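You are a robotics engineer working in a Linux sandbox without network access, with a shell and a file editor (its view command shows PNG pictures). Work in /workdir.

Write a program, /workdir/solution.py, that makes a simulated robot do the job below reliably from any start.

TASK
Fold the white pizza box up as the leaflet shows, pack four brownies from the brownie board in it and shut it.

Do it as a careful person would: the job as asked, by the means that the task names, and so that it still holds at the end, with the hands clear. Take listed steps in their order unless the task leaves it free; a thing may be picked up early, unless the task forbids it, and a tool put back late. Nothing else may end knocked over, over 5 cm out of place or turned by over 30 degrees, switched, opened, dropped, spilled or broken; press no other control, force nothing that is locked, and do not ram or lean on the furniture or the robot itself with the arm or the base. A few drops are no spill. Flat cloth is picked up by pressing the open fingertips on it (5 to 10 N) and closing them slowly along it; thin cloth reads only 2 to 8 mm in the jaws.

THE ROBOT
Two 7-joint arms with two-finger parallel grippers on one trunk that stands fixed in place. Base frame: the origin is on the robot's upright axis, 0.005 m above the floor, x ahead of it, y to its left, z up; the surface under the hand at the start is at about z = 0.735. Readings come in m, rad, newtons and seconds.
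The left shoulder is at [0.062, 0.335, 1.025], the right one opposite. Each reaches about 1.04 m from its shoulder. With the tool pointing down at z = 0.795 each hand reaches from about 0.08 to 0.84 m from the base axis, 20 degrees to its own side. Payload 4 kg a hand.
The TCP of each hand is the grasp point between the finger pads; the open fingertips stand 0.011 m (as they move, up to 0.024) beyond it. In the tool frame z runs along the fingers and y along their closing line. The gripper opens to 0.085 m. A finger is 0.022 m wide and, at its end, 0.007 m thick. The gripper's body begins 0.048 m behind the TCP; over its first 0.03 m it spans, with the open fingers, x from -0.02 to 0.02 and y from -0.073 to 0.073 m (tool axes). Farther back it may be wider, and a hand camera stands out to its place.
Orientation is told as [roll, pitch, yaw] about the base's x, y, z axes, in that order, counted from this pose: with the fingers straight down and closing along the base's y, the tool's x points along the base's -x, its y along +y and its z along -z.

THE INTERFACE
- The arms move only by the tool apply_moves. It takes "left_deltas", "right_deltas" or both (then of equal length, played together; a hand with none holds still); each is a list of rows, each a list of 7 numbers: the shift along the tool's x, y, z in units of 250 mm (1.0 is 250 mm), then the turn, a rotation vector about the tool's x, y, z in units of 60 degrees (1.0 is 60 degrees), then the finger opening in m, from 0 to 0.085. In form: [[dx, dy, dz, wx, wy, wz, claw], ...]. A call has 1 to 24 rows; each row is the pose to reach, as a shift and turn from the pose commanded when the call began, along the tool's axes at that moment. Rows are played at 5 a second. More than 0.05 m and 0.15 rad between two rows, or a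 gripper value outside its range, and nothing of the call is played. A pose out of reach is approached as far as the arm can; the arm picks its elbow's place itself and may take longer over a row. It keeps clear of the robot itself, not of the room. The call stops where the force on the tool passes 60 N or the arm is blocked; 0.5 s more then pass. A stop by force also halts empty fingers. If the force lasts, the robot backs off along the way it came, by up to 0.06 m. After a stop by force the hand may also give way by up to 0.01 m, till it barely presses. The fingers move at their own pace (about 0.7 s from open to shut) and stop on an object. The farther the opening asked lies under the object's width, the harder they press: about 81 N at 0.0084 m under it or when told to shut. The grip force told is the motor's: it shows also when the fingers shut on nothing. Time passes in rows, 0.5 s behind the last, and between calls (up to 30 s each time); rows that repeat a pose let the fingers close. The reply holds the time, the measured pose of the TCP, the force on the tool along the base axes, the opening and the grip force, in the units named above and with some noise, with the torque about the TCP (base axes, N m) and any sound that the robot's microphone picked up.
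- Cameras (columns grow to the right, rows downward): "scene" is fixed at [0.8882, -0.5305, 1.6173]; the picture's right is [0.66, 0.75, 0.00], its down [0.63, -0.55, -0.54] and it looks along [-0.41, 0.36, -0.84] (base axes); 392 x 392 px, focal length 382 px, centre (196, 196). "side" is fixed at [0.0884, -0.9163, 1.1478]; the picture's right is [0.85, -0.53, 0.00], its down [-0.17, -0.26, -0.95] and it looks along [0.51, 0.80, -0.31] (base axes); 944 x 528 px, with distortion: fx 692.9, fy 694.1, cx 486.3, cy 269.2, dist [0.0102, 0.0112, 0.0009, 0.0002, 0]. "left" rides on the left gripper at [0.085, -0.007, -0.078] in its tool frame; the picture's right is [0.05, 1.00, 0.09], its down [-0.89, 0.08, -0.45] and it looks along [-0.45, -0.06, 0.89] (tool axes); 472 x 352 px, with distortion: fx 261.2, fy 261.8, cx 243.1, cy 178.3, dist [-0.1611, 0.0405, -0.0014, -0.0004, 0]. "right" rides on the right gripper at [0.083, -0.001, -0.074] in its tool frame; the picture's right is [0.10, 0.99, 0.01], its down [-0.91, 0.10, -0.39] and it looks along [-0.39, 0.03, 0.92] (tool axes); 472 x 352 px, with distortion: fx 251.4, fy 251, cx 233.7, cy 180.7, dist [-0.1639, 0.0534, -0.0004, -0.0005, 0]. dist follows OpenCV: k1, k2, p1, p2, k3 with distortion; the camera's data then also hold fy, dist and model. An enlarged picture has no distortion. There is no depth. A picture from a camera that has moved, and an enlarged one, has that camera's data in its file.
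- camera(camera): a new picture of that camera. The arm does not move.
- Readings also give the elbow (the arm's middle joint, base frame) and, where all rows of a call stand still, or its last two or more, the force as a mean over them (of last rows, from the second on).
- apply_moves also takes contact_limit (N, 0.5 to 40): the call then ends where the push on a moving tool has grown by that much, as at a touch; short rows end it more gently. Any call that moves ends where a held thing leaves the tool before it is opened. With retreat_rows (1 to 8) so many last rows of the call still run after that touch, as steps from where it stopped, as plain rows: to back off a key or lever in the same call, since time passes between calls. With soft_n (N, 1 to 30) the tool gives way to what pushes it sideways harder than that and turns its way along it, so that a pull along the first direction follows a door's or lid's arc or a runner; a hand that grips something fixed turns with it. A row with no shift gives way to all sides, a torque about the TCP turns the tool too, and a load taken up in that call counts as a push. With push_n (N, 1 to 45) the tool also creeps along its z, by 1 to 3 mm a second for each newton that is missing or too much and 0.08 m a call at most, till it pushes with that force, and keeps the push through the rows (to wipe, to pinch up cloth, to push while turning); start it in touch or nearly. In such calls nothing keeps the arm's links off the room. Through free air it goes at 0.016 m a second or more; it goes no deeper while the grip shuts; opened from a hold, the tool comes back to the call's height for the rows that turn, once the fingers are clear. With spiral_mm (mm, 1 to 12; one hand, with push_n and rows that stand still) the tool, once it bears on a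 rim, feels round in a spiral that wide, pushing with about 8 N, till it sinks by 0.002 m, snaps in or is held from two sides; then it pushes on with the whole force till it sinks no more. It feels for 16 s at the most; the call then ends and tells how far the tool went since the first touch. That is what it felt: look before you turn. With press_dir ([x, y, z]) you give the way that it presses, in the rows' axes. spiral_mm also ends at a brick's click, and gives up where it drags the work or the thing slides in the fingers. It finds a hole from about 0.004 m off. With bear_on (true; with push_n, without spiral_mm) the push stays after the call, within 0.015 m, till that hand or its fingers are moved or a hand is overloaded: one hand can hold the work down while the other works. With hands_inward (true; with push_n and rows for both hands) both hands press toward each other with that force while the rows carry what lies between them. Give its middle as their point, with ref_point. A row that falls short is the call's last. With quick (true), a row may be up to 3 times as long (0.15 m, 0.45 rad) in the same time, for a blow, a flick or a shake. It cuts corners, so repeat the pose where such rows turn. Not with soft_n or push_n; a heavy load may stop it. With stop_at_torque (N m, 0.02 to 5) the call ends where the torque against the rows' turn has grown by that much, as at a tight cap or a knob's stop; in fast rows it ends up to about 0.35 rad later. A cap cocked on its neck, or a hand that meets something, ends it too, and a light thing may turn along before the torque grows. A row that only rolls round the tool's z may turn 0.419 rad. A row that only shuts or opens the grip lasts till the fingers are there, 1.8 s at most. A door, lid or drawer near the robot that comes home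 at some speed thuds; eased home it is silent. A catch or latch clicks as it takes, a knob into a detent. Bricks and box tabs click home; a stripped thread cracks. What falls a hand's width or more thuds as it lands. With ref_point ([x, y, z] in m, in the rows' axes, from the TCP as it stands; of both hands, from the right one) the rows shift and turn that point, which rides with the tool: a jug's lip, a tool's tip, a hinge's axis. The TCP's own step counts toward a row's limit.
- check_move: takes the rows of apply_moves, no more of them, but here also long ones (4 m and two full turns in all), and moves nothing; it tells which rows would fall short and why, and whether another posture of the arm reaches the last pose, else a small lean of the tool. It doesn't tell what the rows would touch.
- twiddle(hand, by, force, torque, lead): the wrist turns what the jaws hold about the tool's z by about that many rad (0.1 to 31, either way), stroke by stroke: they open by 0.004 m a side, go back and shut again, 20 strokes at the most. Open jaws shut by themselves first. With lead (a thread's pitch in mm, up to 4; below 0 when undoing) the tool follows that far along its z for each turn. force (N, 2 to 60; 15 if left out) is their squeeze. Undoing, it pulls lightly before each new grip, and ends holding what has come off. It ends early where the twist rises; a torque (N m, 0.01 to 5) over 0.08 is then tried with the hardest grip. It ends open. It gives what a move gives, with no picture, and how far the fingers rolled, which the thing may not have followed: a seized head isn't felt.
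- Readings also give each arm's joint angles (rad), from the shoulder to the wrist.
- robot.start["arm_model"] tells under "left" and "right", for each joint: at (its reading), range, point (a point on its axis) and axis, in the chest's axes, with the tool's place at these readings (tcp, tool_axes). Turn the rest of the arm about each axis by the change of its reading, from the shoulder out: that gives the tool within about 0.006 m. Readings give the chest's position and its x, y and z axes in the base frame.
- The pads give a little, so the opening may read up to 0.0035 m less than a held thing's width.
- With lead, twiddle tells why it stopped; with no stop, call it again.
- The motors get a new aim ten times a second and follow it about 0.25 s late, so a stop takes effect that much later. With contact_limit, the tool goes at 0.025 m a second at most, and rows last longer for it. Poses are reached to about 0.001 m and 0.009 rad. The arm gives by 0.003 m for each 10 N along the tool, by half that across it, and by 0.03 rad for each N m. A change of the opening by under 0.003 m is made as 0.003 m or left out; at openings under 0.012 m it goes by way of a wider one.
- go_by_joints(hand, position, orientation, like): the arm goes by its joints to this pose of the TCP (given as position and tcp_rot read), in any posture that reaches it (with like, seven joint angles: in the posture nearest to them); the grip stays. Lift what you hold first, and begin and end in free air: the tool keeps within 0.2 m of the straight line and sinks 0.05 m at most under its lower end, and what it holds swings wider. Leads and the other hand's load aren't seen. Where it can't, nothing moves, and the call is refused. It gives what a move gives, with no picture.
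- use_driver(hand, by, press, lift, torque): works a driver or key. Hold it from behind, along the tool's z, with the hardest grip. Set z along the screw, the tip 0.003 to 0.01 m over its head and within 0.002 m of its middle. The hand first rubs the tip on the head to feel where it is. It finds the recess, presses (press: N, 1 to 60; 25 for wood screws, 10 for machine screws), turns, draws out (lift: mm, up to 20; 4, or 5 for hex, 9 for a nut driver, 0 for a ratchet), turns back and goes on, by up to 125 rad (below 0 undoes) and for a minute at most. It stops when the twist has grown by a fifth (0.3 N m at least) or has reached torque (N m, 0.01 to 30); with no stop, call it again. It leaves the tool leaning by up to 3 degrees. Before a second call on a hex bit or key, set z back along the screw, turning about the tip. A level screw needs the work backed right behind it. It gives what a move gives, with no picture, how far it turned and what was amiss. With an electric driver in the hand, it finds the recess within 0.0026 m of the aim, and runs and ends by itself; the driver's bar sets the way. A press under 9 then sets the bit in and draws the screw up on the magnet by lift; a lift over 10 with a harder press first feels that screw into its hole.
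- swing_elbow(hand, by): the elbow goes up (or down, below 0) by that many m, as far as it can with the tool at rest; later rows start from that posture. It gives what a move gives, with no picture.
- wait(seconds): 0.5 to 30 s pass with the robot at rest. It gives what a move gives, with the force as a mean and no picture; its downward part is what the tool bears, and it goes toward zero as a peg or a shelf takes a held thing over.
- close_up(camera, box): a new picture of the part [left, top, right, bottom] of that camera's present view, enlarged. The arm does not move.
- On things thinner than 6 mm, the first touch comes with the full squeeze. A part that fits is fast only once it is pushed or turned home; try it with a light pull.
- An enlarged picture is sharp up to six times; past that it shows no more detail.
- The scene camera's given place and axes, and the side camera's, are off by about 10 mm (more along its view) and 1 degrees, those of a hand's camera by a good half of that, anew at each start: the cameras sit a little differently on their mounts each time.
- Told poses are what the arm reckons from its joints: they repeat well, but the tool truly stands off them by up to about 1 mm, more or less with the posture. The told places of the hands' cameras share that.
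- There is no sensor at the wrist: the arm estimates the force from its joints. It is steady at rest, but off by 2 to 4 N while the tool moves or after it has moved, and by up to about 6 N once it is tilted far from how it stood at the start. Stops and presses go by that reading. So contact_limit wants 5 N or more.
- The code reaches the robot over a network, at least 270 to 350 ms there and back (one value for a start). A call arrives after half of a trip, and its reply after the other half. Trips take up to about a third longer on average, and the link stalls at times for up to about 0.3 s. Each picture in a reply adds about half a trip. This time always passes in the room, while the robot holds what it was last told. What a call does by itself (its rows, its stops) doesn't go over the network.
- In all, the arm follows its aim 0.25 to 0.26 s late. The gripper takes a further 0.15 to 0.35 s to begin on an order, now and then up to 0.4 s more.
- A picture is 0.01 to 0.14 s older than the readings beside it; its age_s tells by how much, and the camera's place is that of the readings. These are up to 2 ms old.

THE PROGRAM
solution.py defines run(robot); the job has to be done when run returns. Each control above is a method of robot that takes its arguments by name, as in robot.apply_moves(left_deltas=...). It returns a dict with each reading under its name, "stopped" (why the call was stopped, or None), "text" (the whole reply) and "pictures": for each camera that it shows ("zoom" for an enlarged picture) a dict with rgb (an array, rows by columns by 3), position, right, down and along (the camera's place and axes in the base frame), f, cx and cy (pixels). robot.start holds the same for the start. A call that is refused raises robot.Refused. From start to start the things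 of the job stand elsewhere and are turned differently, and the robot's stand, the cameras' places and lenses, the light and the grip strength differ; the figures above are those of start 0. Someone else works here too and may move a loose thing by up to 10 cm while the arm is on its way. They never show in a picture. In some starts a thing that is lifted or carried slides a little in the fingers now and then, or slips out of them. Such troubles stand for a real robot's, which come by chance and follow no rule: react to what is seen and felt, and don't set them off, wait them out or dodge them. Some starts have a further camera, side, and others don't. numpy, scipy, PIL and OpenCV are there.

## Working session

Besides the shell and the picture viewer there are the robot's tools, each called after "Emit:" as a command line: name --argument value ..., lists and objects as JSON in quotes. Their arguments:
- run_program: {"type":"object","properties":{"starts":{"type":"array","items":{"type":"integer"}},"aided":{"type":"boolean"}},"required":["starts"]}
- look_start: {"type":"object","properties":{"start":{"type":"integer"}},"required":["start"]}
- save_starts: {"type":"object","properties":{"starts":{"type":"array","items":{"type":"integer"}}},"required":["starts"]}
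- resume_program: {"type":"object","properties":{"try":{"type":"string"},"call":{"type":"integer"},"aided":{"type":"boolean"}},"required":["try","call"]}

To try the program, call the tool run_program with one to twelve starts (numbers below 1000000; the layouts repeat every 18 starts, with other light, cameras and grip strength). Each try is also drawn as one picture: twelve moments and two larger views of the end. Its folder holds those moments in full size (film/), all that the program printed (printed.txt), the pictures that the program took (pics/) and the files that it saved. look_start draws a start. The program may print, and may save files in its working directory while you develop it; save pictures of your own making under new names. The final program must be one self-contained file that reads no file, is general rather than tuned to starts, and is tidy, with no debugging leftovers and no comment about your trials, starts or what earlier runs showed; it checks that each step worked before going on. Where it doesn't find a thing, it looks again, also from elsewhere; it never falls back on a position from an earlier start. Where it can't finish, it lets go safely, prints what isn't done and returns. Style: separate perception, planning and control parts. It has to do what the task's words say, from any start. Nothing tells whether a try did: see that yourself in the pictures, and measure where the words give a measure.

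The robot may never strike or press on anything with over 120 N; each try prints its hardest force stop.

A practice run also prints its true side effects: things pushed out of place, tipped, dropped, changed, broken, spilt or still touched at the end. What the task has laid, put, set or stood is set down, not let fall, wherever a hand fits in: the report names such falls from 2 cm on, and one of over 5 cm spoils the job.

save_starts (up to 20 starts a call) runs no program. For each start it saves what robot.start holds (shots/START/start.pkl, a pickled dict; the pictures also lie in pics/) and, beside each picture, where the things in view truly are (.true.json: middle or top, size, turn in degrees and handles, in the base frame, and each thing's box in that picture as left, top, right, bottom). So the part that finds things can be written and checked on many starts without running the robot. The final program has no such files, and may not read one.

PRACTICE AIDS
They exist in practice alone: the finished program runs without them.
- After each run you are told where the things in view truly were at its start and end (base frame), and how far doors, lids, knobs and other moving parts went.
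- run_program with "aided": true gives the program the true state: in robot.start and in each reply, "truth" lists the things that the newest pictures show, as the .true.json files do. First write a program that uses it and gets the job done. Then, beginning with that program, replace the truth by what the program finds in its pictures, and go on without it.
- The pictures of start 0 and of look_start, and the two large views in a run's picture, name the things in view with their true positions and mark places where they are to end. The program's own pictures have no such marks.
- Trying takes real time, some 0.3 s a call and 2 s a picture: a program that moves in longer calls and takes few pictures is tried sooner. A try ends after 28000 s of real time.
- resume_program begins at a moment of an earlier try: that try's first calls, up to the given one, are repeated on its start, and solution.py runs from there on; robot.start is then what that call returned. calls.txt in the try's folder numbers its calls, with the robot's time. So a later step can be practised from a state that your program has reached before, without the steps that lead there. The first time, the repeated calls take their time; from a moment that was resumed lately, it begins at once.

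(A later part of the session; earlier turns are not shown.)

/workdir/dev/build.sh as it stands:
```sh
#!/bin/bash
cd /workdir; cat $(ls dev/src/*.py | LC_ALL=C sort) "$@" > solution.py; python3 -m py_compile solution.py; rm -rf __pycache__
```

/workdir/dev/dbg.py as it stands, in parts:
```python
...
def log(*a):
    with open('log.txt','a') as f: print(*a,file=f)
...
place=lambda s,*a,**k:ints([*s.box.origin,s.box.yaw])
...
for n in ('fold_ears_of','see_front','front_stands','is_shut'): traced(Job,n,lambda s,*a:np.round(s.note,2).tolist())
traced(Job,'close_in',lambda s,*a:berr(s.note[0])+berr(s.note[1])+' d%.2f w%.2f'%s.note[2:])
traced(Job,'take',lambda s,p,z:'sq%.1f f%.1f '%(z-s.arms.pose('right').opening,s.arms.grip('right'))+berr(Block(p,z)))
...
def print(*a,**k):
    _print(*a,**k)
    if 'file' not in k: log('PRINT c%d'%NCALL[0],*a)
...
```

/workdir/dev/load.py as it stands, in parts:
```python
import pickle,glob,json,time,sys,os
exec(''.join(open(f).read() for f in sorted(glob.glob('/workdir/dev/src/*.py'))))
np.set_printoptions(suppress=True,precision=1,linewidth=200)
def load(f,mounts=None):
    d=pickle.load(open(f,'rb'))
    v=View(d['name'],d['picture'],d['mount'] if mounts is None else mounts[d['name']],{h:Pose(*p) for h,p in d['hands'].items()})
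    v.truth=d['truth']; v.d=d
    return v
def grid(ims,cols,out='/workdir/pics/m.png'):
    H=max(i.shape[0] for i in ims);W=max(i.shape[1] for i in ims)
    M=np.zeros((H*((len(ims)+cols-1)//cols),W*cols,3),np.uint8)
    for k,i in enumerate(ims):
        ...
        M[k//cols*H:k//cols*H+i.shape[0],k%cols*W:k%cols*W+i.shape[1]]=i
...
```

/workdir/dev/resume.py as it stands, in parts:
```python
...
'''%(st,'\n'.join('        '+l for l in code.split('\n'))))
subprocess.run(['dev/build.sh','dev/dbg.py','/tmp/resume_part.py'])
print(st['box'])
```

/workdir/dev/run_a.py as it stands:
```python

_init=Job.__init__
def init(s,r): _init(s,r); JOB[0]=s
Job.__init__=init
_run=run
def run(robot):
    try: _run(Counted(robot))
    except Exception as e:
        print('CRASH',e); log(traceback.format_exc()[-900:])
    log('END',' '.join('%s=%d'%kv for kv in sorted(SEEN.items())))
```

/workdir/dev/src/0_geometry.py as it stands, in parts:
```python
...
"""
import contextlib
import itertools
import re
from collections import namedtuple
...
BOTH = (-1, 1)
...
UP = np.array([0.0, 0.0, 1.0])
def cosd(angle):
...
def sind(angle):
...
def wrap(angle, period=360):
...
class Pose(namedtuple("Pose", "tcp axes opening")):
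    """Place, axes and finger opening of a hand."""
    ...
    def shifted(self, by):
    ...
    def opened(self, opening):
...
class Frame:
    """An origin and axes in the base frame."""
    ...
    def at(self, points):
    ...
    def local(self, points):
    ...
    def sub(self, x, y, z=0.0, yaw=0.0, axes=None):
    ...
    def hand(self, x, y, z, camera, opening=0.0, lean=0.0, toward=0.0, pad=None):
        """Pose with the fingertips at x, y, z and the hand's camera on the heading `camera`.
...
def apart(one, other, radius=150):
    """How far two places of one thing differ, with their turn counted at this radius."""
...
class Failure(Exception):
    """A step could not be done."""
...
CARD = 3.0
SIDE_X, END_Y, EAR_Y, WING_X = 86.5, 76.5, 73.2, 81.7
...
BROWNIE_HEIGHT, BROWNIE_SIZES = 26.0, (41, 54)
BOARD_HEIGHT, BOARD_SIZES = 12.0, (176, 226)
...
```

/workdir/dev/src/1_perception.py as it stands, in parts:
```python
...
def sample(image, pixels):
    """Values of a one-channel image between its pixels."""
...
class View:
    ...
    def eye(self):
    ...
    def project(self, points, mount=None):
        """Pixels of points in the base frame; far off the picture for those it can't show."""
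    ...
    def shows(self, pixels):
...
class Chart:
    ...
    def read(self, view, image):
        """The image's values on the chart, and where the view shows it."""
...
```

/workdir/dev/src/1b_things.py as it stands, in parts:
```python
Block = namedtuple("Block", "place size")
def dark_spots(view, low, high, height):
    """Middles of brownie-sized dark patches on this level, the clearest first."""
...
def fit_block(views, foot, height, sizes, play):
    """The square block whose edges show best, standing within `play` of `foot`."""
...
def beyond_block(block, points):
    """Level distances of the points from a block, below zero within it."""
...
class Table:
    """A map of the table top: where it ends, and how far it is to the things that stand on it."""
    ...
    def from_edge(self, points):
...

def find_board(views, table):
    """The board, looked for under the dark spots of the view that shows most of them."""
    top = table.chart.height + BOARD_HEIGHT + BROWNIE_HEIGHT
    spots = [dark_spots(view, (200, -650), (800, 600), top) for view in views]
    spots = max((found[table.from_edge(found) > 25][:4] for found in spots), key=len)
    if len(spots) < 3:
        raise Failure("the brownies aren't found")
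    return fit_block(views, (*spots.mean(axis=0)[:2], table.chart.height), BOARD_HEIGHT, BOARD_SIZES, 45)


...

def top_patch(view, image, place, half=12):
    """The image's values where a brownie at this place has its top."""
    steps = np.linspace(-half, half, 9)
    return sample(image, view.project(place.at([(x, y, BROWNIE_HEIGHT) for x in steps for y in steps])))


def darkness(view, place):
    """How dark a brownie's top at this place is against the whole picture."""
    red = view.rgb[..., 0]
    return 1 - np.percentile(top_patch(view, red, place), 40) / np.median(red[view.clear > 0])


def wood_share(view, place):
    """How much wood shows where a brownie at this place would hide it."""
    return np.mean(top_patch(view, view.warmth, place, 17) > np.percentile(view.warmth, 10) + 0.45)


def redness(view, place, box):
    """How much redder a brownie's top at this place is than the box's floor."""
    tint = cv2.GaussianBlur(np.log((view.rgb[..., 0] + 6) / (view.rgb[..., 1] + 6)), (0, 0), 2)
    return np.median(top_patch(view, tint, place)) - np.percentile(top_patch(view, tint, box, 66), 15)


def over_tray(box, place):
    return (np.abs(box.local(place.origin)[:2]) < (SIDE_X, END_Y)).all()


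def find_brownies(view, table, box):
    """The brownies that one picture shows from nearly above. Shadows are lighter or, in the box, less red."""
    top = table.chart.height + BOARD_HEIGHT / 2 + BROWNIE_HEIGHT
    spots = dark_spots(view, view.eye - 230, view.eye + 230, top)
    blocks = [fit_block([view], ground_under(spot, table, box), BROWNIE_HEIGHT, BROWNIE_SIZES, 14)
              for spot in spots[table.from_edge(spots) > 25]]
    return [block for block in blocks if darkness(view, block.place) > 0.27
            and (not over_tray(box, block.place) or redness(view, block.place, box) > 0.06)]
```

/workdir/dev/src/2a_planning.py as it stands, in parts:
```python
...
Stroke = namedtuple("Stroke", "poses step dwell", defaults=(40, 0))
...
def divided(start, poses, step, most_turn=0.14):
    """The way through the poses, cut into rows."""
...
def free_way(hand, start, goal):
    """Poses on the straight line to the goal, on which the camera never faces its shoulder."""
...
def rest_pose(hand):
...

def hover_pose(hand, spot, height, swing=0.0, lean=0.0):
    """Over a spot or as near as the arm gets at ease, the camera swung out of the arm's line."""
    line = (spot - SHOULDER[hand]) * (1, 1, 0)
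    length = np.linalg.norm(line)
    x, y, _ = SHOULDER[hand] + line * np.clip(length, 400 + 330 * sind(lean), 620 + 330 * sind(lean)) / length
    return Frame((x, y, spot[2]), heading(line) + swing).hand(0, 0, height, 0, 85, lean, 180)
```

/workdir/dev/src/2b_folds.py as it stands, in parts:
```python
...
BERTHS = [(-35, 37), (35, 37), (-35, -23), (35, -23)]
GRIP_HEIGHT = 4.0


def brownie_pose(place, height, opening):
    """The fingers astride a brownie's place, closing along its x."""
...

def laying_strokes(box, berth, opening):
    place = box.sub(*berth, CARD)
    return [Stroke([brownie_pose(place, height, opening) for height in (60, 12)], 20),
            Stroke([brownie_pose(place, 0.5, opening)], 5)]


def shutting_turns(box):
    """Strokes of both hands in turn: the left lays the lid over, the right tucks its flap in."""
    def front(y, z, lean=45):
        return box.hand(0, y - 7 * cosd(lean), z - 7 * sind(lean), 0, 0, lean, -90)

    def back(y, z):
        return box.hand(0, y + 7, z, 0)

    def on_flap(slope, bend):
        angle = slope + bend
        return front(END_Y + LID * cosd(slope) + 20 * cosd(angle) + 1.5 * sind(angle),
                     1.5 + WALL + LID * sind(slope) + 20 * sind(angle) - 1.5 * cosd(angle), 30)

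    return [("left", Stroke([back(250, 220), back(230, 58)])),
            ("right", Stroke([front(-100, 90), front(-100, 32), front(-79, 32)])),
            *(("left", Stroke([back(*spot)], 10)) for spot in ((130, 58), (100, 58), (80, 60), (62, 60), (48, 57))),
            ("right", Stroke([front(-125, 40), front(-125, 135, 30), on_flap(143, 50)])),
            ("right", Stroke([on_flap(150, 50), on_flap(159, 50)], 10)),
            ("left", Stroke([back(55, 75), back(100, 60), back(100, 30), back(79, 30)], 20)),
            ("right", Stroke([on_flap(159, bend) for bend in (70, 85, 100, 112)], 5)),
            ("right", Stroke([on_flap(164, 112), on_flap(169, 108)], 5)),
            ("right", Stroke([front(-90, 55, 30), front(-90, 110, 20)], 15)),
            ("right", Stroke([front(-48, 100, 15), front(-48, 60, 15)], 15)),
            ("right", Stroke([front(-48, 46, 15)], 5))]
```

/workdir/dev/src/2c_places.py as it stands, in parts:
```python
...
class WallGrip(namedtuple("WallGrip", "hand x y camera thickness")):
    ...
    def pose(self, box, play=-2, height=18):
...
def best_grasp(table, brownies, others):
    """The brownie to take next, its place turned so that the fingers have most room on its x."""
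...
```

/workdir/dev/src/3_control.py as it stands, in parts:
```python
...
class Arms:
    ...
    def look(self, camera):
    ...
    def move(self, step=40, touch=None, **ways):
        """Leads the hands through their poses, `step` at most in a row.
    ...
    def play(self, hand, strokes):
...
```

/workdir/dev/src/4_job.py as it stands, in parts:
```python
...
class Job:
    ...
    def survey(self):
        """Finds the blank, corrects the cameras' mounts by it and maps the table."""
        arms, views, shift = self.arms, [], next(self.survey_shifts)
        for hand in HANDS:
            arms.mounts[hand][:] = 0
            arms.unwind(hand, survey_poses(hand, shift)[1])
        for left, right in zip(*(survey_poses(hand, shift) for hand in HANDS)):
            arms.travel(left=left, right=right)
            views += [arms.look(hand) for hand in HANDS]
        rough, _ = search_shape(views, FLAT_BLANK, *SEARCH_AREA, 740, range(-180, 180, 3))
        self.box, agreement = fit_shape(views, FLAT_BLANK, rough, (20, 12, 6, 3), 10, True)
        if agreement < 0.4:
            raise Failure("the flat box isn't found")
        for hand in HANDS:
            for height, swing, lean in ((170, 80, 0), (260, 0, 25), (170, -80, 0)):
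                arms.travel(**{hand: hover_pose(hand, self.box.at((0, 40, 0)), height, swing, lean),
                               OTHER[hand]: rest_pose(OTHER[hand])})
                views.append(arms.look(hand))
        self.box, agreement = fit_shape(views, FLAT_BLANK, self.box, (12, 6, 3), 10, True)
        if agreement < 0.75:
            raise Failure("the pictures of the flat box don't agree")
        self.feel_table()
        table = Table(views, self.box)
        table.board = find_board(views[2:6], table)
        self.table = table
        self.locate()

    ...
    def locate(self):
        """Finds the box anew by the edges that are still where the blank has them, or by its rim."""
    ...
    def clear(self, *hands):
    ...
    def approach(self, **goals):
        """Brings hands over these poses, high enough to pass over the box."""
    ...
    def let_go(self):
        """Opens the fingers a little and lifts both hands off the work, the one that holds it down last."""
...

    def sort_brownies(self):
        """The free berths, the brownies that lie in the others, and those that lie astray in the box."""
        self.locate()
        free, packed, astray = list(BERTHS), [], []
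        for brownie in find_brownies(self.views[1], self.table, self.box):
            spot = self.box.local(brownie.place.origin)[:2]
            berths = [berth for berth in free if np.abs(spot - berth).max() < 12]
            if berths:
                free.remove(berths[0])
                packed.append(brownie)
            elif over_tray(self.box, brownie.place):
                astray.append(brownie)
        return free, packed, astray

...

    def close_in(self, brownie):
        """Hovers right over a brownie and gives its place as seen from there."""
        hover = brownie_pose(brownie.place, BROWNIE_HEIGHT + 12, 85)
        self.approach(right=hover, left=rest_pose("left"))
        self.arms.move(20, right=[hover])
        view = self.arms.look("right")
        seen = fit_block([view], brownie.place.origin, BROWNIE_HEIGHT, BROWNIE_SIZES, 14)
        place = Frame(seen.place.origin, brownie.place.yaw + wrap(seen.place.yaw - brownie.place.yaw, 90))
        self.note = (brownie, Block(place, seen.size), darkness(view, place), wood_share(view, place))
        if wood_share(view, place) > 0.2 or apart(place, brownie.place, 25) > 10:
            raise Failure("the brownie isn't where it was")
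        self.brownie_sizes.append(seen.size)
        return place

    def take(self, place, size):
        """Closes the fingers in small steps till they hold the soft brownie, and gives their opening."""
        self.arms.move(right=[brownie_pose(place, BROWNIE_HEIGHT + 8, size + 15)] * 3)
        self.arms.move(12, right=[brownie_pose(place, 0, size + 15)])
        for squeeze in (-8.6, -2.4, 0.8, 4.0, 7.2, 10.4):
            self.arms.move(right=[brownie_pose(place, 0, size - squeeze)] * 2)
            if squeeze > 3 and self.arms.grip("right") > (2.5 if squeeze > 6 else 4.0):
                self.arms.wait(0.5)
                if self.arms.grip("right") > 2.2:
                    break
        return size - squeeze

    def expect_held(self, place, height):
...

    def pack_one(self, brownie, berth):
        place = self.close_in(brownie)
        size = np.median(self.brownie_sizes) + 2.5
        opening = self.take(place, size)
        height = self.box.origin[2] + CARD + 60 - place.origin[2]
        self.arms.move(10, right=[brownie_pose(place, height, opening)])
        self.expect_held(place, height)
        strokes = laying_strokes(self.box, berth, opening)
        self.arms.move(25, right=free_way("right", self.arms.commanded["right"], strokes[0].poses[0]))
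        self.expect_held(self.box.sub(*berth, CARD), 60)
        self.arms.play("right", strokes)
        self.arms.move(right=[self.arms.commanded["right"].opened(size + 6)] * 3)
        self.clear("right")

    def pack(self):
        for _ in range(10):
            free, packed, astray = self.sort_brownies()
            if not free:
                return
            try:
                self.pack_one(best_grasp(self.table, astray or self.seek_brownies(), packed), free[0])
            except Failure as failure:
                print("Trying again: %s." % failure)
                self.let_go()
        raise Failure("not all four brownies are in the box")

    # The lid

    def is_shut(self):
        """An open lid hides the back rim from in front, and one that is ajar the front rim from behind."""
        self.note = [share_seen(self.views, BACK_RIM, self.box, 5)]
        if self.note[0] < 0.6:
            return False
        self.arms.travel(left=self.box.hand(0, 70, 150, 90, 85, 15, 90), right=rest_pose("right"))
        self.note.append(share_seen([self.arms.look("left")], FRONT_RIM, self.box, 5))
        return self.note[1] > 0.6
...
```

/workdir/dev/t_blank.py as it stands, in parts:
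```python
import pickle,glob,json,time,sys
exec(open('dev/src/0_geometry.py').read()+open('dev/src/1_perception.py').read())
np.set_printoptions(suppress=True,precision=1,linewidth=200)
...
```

View /workdir/start0/pics/000_scene.png

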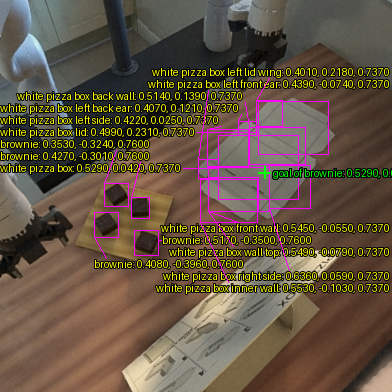

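```bash
cd /workdir && cat > /tmp/tb.py <<'E'
exec(open('/workdir/dev/load.py').read())
D=pickle.load(open('dev/surveys.pkl','rb'))
ims=[]
for s in sorted(D):
    fs,mounts,b,T=D[s]; views=[load(f,mounts) for f in fs]
    t=Table(views,Frame(np.array(T['centre'])*1000-[0,0,1.5],T['yaw']))
    top = t.chart.height + BOARD_HEIGHT + BROWNIE_HEIGHT
    B=Frame(np.array(b['centre'])*1000,b['yaw'])
    br={tuple(np.round(B.local(np.array(x['centre'])*1000)[:2]).astype(int).tolist()) for v in views for x in v.truth if x['name']=='brownie'}
    out=[]
    for v in views[2:6]:
        f=dark_spots(v,(200,-650),(800,600),top); f=f[t.from_edge(f)>25]
        out.append(''.join('o' if min(np.linalg.norm(B.local(p)[:2]-q) for q in br)<25 else 'x' for p in f))
    print(s,B.origin[:2].round(),round(b['size'][0]*1000),len(br),np.mean(list(br),axis=0),out)
    if s in (2,4): ims+=[v.rgb for v in views[2:6] if v.name=='right']
grid(ims,2)
E
python3 /tmp/tb.py
```

```text
0 [ 426. -348.] 200 4 [-4.5  3. ] ['', 'oooo', 'xx', 'ooo']
1 [ 494. -200.] 192 4 [  2.2 -12. ] ['', 'oooo', 'xoxx', 'ooo']
2 [ 472. -126.] 205 4 [ 9.5 -0.8] ['xxxx', 'oooo', 'xxox', 'oooo']
3 [ 460. -280.] 214 4 [17.   2.5] ['', 'oooo', '', 'oooo']
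4 [ 492. -274.] 192 4 [ -6.5 -13.2] ['', 'oooo', 'xoxx', 'oo']
5 [446. -91.] 213 4 [6.5 6.5] ['oo', 'ooxo', 'ox', 'oxox']
6 [ 516. -144.] 195 4 [0.5 1. ] ['', 'oooo', 'xxo', 'oooo']
10 [ 508. -313.] 212 4 [-9.5 -3.2] ['', 'oooo', 'xxxx', 'oo']
13 [ 516. -183.] 186 4 [-2.   2.5] ['x', 'oooo', 'xxx', 'oooo']
18 [ 426. -348.] 200 4 [-4.5  3. ] ['oooo', 'oooo', 'oooo', '']
19 [ 494. -200.] 192 4 [  2.2 -12. ] ['oooo', 'oooo', 'oooo', '']
23 [446. -91.] 213 4 [6.5 6.8] ['oooo', 'oooo', 'oooo', '']
25 [ 440. -275.] 203 4 [16.5  1.8] ['oooo', 'oooo', 'oooo', '']
26 [ 435. -183.] 215 4 [-16.2  -5.5] ['oooo', 'oooo', 'oooo', '']
27 [ 575. -180.] 192 4 [-3.  2.] ['oooo', 'oooo', 'oooo', '']
28 [ 508. -313.] 212 4 [-9.5 -3.2] ['oooo', 'oooo', 'ooox', '']
29 [ 518. -290.] 211 4 [-4.5  2.8] ['oooo', 'oooo', 'oooo', '']
31 [ 516. -183.] 186 4 [-2.   2.5] ['oooo', 'oooo', 'oooo', '']
32 [ 474. -169.] 192 4 [10.2  5.5] ['oooo', 'oooo', 'oooo', '']
33 [ 515. -214.] 201 4 [-6.2 -0.8] ['oooo', 'oooo', 'oooo', '']
35 [ 517. -193.] 214 4 [1.8 4.5] ['oooo', 'oooo', 'oooo', '']
```

View /workdir/pics/m.png

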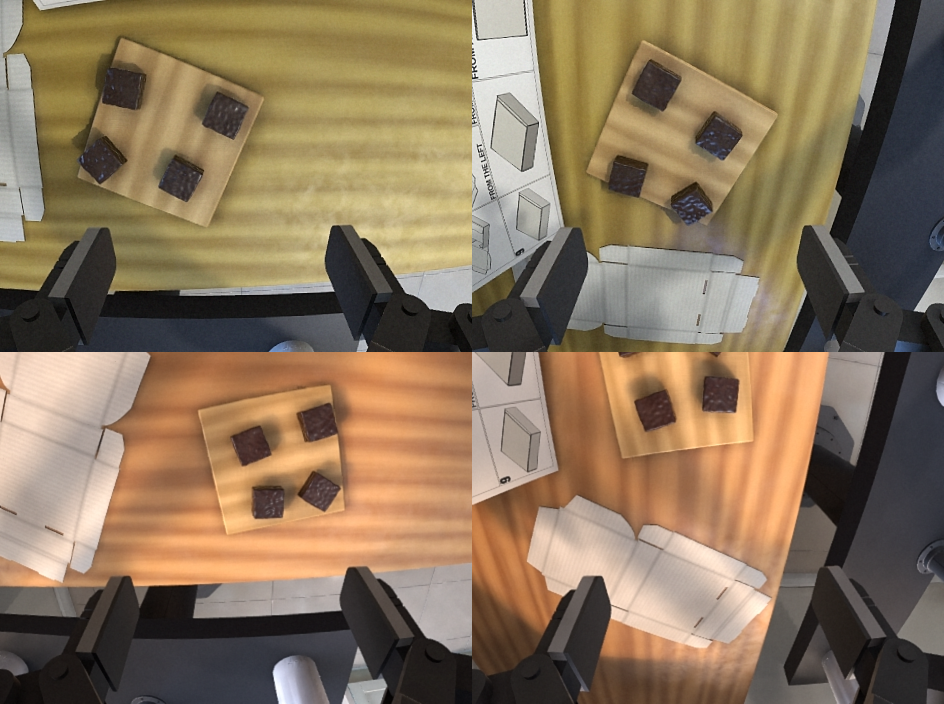

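```bash
cd /workdir && cat > /tmp/tc.py <<'E'
exec(open('/workdir/dev/load.py').read())
from multiprocessing import Pool
fs=[]
for f in sorted(glob.glob('runs/05[09]_*/v*.pkl')+glob.glob('runs/049_*/v*.pkl')):
    d=pickle.load(open(f,'rb'))
    if 'close_in' in d.get('who',[]): fs.append(f)
def quad(view,place):
    red=view.rgb[...,0]
    return 1-max(np.percentile(top_patch(view,red,place.sub(x*11,y*11),7),40) for x in BOTH for y in BOTH)/np.median(red[view.clear>0])
def one(f):
    v=load(f); tip=Pose(*v.d['hands']['right']).tips
    b=[t for t in v.truth if t['name']=='brownie']
    if not b: return []
    t=min(b,key=lambda t:np.linalg.norm(np.array(t['centre'])*1000-tip)); c=np.array(t['centre'])*1000; c[2]-=t['size'][2]*500
    if np.linalg.norm((c-tip)[:2])>35: return []
    out=[]; rs=np.random.RandomState(len(f)+int(f[-7:-4]))
    for r in (2,15,25,35,50):
        a=rs.rand()*360; foot=c+r*np.array([cosd(a),sind(a),0])
        s=fit_block([v],foot,BROWNIE_HEIGHT,BROWNIE_SIZES,22)
        out.append((r,np.linalg.norm((s.place.origin-c)[:2]),np.linalg.norm(s.place.origin-foot),darkness(v,s.place),quad(v,s.place)))
    return out
R=np.array([x for o in Pool(2).map(one,fs) for x in o])
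print(len(R))
good=R[:,1]<4
np.set_printoptions(precision=2)
print('good',good.sum(),R[good,3].min(),np.sort(R[good,4])[:8])
print(R[~good&(R[:,0]<=25)])
print(R[~good&(R[:,2]<14)])
E
python3 /tmp/tc.py
```

```text
110
good 65 0.33675456047058105 [0.23 0.23 0.23 0.23 0.35 0.35 0.35 0.35]
[[25.   44.39 32.04  0.31  0.04]
 [25.   45.74 20.78  0.26  0.03]
 [15.   48.   37.84  0.25 -0.01]
 [25.   43.87 38.49  0.33  0.07]
 [25.   60.97 42.18 -0.14 -0.16]
 [25.   18.24 28.92  0.6   0.36]
 [15.   26.32 21.83  0.67 -0.06]
 [25.   47.57 27.92  0.01 -0.02]]
[[50.   57.19 11.35  0.67 -0.57]
 [50.   46.18  7.04  0.2  -0.25]
 [35.   42.33 10.17  0.09 -0.01]
 [50.   39.08 11.45  0.05  0.05]
 [50.   60.   10.23 -0.18 -0.24]]
```

```bash
cd /workdir && cat > /tmp/td.py <<'E'
exec(open('/workdir/dev/load.py').read())
from multiprocessing import Pool
D=pickle.load(open('dev/surveys.pkl','rb'))
def feats(view,place):
    ring = view.project(place.at([(50*cosd(a), 50*sind(a), BROWNIE_HEIGHT) for a in range(0, 360, 10)]))
    ring=ring[view.shows(ring)]
    return [np.median(top_patch(view,im,place))-np.percentile(sample(im,ring),q) for im,q in ((np.log(view.rgb[...,0]+6),70),(view.warmth,60))]
def one(s):
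    fs,mounts,b,T=D[s]; views=[load(f,mounts) for f in fs]
    t=Table(views,Frame(np.array(T['centre'])*1000-[0,0,1.5],T['yaw']))
    top = t.chart.height + BOARD_HEIGHT + BROWNIE_HEIGHT
    br=np.array([np.array(x['centre'])*1000 for v in views for x in v.truth if x['name']=='brownie'])
    out=[]
    for k,v in enumerate(views[:6]):
        f=dark_spots(v,(200,-650),(800,600),top); f=f[t.from_edge(f)>25]
        for p in f: out.append((s,k,np.linalg.norm((br-p)[:,:2],axis=1).min(),*feats(v,Frame(p-[0,0,26])),p[0],p[1]))
    return out
R=np.array([x for o in Pool(2).map(one,sorted(D)) for x in o])
np.set_printoptions(precision=2)
g=R[:,2]<20
print(g.sum(),np.sort(R[g,3])[-5:],np.sort(R[g,4])[-8:])
print((~g).sum()); print(R[~g&(R[:,3]<-.35)&(R[:,4]<-.08)])
E
python3 /tmp/td.py
```

```text
270 [-0.74 -0.73 -0.72 -0.68 -0.68] [-0.26 -0.25 -0.25 -0.25 -0.24 -0.19 -0.18 -0.12]
55
[[   0.      3.     23.09   -0.76   -0.12  375.   -317.  ]
 [   1.      0.     26.     -1.06   -0.13  557.   -175.  ]
 [   1.      4.     22.     -0.99   -0.31  547.   -177.  ]
 [   5.      2.     21.95   -0.94   -0.45  471.     -1.  ]
 [   5.      3.     22.85   -1.02   -0.14  469.    -41.  ]
 [   6.      5.     20.22   -0.85   -0.4   493.   -115.  ]
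 [  10.      3.     22.36   -0.9    -0.34  493.   -381.  ]
 [  13.      2.     33.24   -0.99   -0.08  467.    -89.  ]
 [  13.      4.     33.24   -0.9    -0.12  467.    -89.  ]
 [  23.      2.     22.2    -1.01   -0.34  419.   -157.  ]
 [  23.      3.     23.09   -1.13   -0.32  413.   -153.  ]
 [  23.      4.     23.41   -1.08   -0.13  393.    -53.  ]
 [  26.      0.     24.08   -1.11   -0.31  495.   -153.  ]
 [  26.      0.     22.47   -1.11   -0.31  433.    -97.  ]
 [  27.      0.     26.48   -1.08   -0.1   593.   -101.  ]
 [  28.      3.     23.41   -0.89   -0.26  491.   -379.  ]
 [  28.      4.     25.02   -0.92   -0.21  511.   -263.  ]
 [  29.      3.     23.41   -0.82   -0.26  485.   -339.  ]
 [  31.      4.     22.47   -1.05   -0.27  475.   -141.  ]
 [  35.      3.     21.93   -1.     -0.29  531.   -241.  ]]
```

```bash
cd /workdir && python3 - <<'E'
import re
p='dev/src/1b_things.py'; s=open(p).read()
s=s[:s.index('def find_board')]+'''def top_patch(view, image, place, half=12):
    """The image's values where a brownie at this place has its top."""
    steps = np.linspace(-half, half, 9)
    return sample(image, view.project(place.at([(x, y, BROWNIE_HEIGHT) for x in steps for y in steps])))


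def stands_out(view, place):
    """Whether a brownie's top at this place is both darker and less warm than the wood round it, as no shadow is."""
    ring = view.project(place.at([(50 * cosd(a), 50 * sind(a), BROWNIE_HEIGHT) for a in range(0, 360, 10)]))
    ring = ring[view.shows(ring)]
    return len(ring) > 0 and all(
        np.percentile(sample(image, ring), 65) - np.median(top_patch(view, image, place)) > least
        for image, least in ((np.log(view.rgb[..., 0] + 6), 0.35), (view.warmth, 0.08)))


def darkness(view, place, half=12):
    """How dark a brownie's top at this place is against the whole picture."""
    red = view.rgb[..., 0]
    return 1 - np.percentile(top_patch(view, red, place, half), 40) / np.median(red[view.clear > 0])


def find_board(views, table):
    """The board, looked for under the brownies."""
    top = table.chart.height + BOARD_HEIGHT + BROWNIE_HEIGHT
    spots = np.array([spot[:2] for view in views for spot in dark_spots(view, (200, -650), (800, 600), top)
                      if table.from_edge(spot) > 25 and stands_out(view, Frame(spot - BROWNIE_HEIGHT * UP))])
    if len(spots) < 4:
        raise Failure("the brownies aren't found")
    gaps = cdist(spots, spots)
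    spots = spots[gaps[gaps.sum(axis=1).argmin()] < BOARD_SIZES[1]]
    middle = (spots.min(axis=0) + spots.max(axis=0)) / 2
    overhead = sorted(views, key=lambda view: np.linalg.norm(view.eye[:2] - middle))[:2]
    return fit_block(overhead, (*middle, table.chart.height), BOARD_HEIGHT, BOARD_SIZES, 25)


def over_tray(box, point):
    return (np.abs(box.local(point)[:2]) < (SIDE_X, END_Y)).all()


def loose_brownies(view, table, box):
    """The brownies on the board and on the table that a picture shows from nearly above."""
    level = table.chart.height
    feet = [(spot[0], spot[1], level + BOARD_HEIGHT * (beyond_block(table.board, spot) < 0))
            for spot in dark_spots(view, view.eye - 230, view.eye + 230, level + BOARD_HEIGHT / 2 + BROWNIE_HEIGHT)
            if table.from_edge(spot) > 25 and not over_tray(box, spot)]
    blocks = [fit_block([view], foot, BROWNIE_HEIGHT, BROWNIE_SIZES, 14) for foot in feet]
    return [block for block in blocks if stands_out(view, block.place)]


class TrayView(namedtuple("TrayView", "view box")):
    """A picture of the open box from above. Against one of the empty box, it tells brownies from shadows."""

    def brightness(self, spot):
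        view, box = self
        patch = top_patch(view, view.blue, box.sub(spot[0], spot[1], CARD))
        return (np.percentile(patch, 70) + 5) / (np.percentile(top_patch(view, view.blue, box, 80), 90) + 5)

    def holds(self, spot, empty):
        return self.brightness(spot) < 0.6 * empty.brightness(spot)

    def brownies(self, empty):
        view, box = self
        spots = dark_spots(view, box.origin - 110, box.origin + 110, box.origin[2] + CARD + BROWNIE_HEIGHT)
        blocks = [fit_block([view], spot - BROWNIE_HEIGHT * UP, BROWNIE_HEIGHT, BROWNIE_SIZES, 14)
                  for spot in spots if over_tray(box, spot)]
        return [block for block in blocks if self.holds(box.local(block.place.origin), empty)]
'''
open(p,'w').write(s)
p='dev/src/2a_planning.py'; s=open(p).read()
s=s.replace('''def hover_pose(''','''def overhead_pose(spot):
    """The right hand's camera looks straight down on this spot."""
    return Frame(spot, -15).hand(0, -40, 235, 90, 85, 22, -90)


def hover_pose(''')
open(p,'w').write(s)
p='dev/src/4_job.py'; s=open(p).read()
a=s.index('    def sort_brownies'); b=s.index('    def take(')
s=s[:a]+'''    def look_down_on(self, spot):
        self.approach(right=overhead_pose(spot), left=rest_pose("left"))
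        return self.arms.look("right")

    def see_tray(self):
        self.locate()
        return TrayView(self.look_down_on(self.box.origin), self.box)

    def seek_brownies(self, wanted, astray):
        """The brownies to choose from. If the board is short of them, those astray in the box or round it go first."""
        board = self.table.board.place.origin
        between = (board + self.box.origin) / 2
        for spot in (board, between, between + (100, 0, 0), between - (100, 0, 0), board - (0, 120, 0)):
            found = loose_brownies(self.look_down_on(spot), self.table, self.box)
            self.brownie_sizes += [brownie.size for brownie in found]
            if astray and len(found) < wanted:
                return astray
            if found:
                return found
        raise Failure("no brownie is found")

    def close_in(self, brownie):
        """Hovers right over a brownie and gives its place as seen from there."""
        hover = brownie_pose(brownie.place, BROWNIE_HEIGHT + 12, 85)
        self.approach(right=hover)
        self.arms.move(20, right=[hover])
        view = self.arms.look("right")
        seen = fit_block([view], brownie.place.origin, BROWNIE_HEIGHT, BROWNIE_SIZES, 14)
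        place = Frame(seen.place.origin, brownie.place.yaw + wrap(seen.place.yaw - brownie.place.yaw, 90))
        quarters = [darkness(view, place.sub(11 * x, 11 * y), 7) for x in BOTH for y in BOTH]
        self.note = (brownie, Block(place, seen.size), min(quarters))
        if min(quarters) < 0.14 or apart(place, brownie.place, 25) > 10:
            raise Failure("the brownie isn't where it was")
        self.brownie_sizes.append(seen.size)
        return place

'''+s[b:]
a=s.index('    def pack_one'); b=s.index('    # The lid\n')
s=s[:a]+'''    def pack_one(self, brownie, berth):
        place = self.close_in(brownie)
        size = np.median(self.brownie_sizes) + 2.5
        opening = self.take(place, size)
        height = self.box.origin[2] + CARRYING_HEIGHT - place.origin[2]
        self.arms.move(10, right=[brownie_pose(place, height, opening)])
        self.expect_held(place, height)
        self.arms.move(25, right=carrying_way(self.arms.commanded["right"], self.box, berth))
        self.expect_held(self.box.sub(*berth), CARRYING_HEIGHT)
        self.arms.play("right", laying_strokes(self.box, berth, opening))
        self.arms.move(right=[self.arms.commanded["right"].opened(size + 6)] * 3)
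        self.clear("right")

    def pack(self):
        empty = tray = self.see_tray()
        for _ in range(15):
            free = [berth for berth in BERTHS if not tray.holds(berth, empty)]
            if not free:
                return
            packed = [Block(self.box.sub(*berth, CARD), np.mean(BROWNIE_SIZES)) for berth in BERTHS if berth not in free]
            astray = [brownie for brownie in tray.brownies(empty)
                      if all(beyond_block(other, brownie.place.origin) > 12 for other in packed)]
            try:
                self.pack_one(best_grasp(self.table, self.seek_brownies(len(free), astray), packed), free[0])
            except Failure as failure:
                print("Trying again: %s." % failure)
                self.let_go()
            tray = self.see_tray()
        raise Failure("not all four brownies are in the box")

'''+s[b:]
s=s.replace('find_board(views[2:6], table)','find_board(views[2:6], table)')
open(p,'w').write(s)
p='dev/src/2b_folds.py'; s=open(p).read()
s=s.replace('GRIP_HEIGHT = 4.0\n','GRIP_HEIGHT, CARRYING_HEIGHT = 4.0, 47.0\n')
a=s.index('def laying_strokes'); b=s.index('def shutting_turns')
s=s[:a]+'''def carrying_way(start, box, berth):
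    """Low over the table to above the berth, and higher only where the brownie passes over the rim."""
    goal = brownie_pose(box.sub(*berth), CARRYING_HEIGHT, start.opening)
    poses = divided(start, free_way("right", start, goal), 15)
    beyond = [(np.abs(box.local(pose.tips)[:2]) - (SIDE_X, END_Y)).max() for pose in poses]
    return [pose.shifted(UP * np.clip((80 - gap) / 4, 0, 7)) for pose, gap in zip(poses, beyond)] + [goal]


def laying_strokes(box, berth, opening):
    place = box.sub(*berth, CARD)
    return [Stroke([brownie_pose(place, height, opening) for height in (CARRYING_HEIGHT - CARD, 12)], 20),
            Stroke([brownie_pose(place, 0.5, opening)], 5)]


'''+s[b:]
open(p,'w').write(s)
p='dev/dbg.py'; s=open(p).read()
s=s.replace("' d%.2f w%.2f'%s.note[2:]","' d%.2f'%s.note[2:]")
open(p,'w').write(s)
E
python3 dev/t_board.py
```

```text
0:[2 1] -1 -2 | 1:[0 0] 1 -2 | 2:[-6 -1] 0 6 | 3:[2 0] 0 -2 | 4:[20 40] -7 -16 | 5:[0 0] 1 -3 | 6:[-2 -1] -1 -1 | 10:[-2 -2] 3 -2 | 13:[0 0] 0 0 | 18:[ 0 -1] 0 -2 | 19:[5 1] 0 3 | 23:[1 0] 1 -1 | 25:[2 2] 0 -1 | 26:[0 0] 0 -1 | 27:[0 0] 0 -2 | 28:[-1  0] 1 -2 | 29:[ 0 -1] 0 -1 | 31:[1 0] -1 0 | 32:[1 0] 0 -2 | 33:[0 1] 0 -1 | 35:[0 0] 0 -2
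```

```bash
cd /workdir && cat > /tmp/tb.py <<'E'
exec(open('/workdir/dev/load.py').read())
D=pickle.load(open('dev/surveys.pkl','rb'))
fs,mounts,b,T=D[4]; views=[load(f,mounts) for f in fs]
t=Table(views,Frame(np.array(T['centre'])*1000-[0,0,1.5],T['yaw']))
B=find_board(views[2:6],t); ims=[]
TB=Block(Frame([*np.array(b['centre'][:2])*1000,t.chart.height],b['yaw']),b['size'][0]*1000)
v=views[3]; im=cv2.resize(v.rgb,None,fx=2,fy=2).astype(np.uint8)
for K,c in ((B,(255,0,0)),(TB,(0,255,0))):
    p=v.project(K.place.at(np.array([(-1,-1,0),(1,-1,0),(1,1,0),(-1,1,0)])*K.size/2+[0,0,12]))
    for q in p: cv2.circle(im,tuple((2*q).astype(int).tolist()),3,c)
print([np.linalg.norm(v.eye[:2]-TB.place.origin[:2]).round() for v in views[2:6]])
grid([im[:440,340:760]],1)
E
python3 /tmp/tb.py
```

```text
[np.float64(576.0), np.float64(92.0), np.float64(664.0), np.float64(21.0)]
```

View /workdir/pics/m.png

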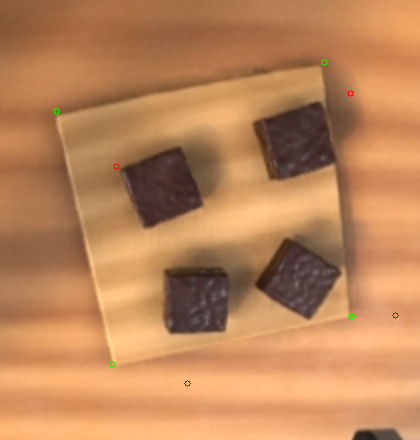

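```bash
cd /workdir && python3 - <<'E'
p='dev/src/1b_things.py'; s=open(p).read()
s=s.replace('''def find_board(views, table):''','''def without_dark_things(view):
    masked, red = copy.copy(view), cv2.blur(view.rgb[..., 0], (3, 3))
    masked.clear = view.clear * (ndimage.minimum_filter(red, 7) > 0.6 * ndimage.maximum_filter(red, 15))
    return masked


def find_board(views, table):''')
s=s.replace('''    return fit_block(overhead, (*middle, table.chart.height), BOARD_HEIGHT, BOARD_SIZES, 25)''','''    return fit_block([without_dark_things(view) for view in overhead], (*middle, table.chart.height),
                     BOARD_HEIGHT, BOARD_SIZES, 25)''')
open(p,'w').write(s)
p='dev/src/0_geometry.py'; s=open(p).read()
s=s.replace('import contextlib\n','import contextlib\nimport copy\n')
open(p,'w').write(s)
E
python3 dev/t_board.py; dev/build.sh dev/dbg.py dev/run_a.py; cat dev/last.sh
```

```text
0:[-6  1] 0 9 | 1:[-1 14] 0 17 | 2:[-11  -4] 1 14 | 3:[5 1] 0 -6 | 4:[6 6] -1 9 | 5:[ 1 -4] 1 -3 | 6:[ 0 -3] 0 -5 | 10:[1 9] -1 8 | 13:[-5  4] 2 7 | 18:[-8  1] -1 7 | 19:[8 3] 0 1 | 23:[-2 -7] -1 6 | 25:[3 2] 1 -5 | 26:[-1 -3] 0 -5 | 27:[-5 -6] 0 7 | 28:[7 4] 1 -2 | 29:[1 0] 0 -3 | 31:[ 3 -2] 0 -4 | 32:[0 0] -2 -4 | 33:[2 1] 1 -3 | 35:[-5 -1] 0 6
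#!/bin/bash
# usage: last.sh cols width
cd /workdir; date; R=$(ls -d runs/* | tail -1); echo $R; rm -f pics/m.png
n=$(wc -c < $R/printed.txt); if [ $n -gt 2500 ]; then head -c $((n-2450)) $R/printed.txt; fi
python3 dev/mont.py ${1:-3} 0 ${2:-450} $R/pics/*zoom.png 2>/dev/null
```

```bash
cd /workdir && python3 - <<'E'
p='dev/src/1b_things.py'; s=open(p).read()
s=s.replace('''    masked.clear = view.clear * (ndimage.minimum_filter(red, 7) > 0.6 * ndimage.maximum_filter(red, 15))
''','''    broad = ndimage.minimum_filter(ndimage.maximum_filter(red, 11), 21)
    masked.clear = view.clear * (broad > 0.55 * ndimage.maximum_filter(broad, 61))
''')
open(p,'w').write(s)
E
python3 dev/t_board.py; dev/build.sh dev/dbg.py dev/run_a.py
```

```text
0:[2 1] 1 -2 | 1:[0 0] 1 -2 | 2:[0 2] 0 -3 | 3:[2 0] 0 -2 | 4:[4 3] -1 7 | 5:[ 1 -2] 1 -1 | 6:[-2 -1] -1 -1 | 10:[-1 -2] 1 0 | 13:[0 0] 0 0 | 18:[ 0 -1] -1 -2 | 19:[1 1] 1 -4 | 23:[1 0] 0 -1 | 25:[2 2] 0 -1 | 26:[0 0] 0 -1 | 27:[0 0] 0 -2 | 28:[-1  0] 1 -2 | 29:[1 0] 0 -1 | 31:[1 0] -1 0 | 32:[1 0] 0 -2 | 33:[0 1] 0 -1 | 35:[0 0] 0 -2
```

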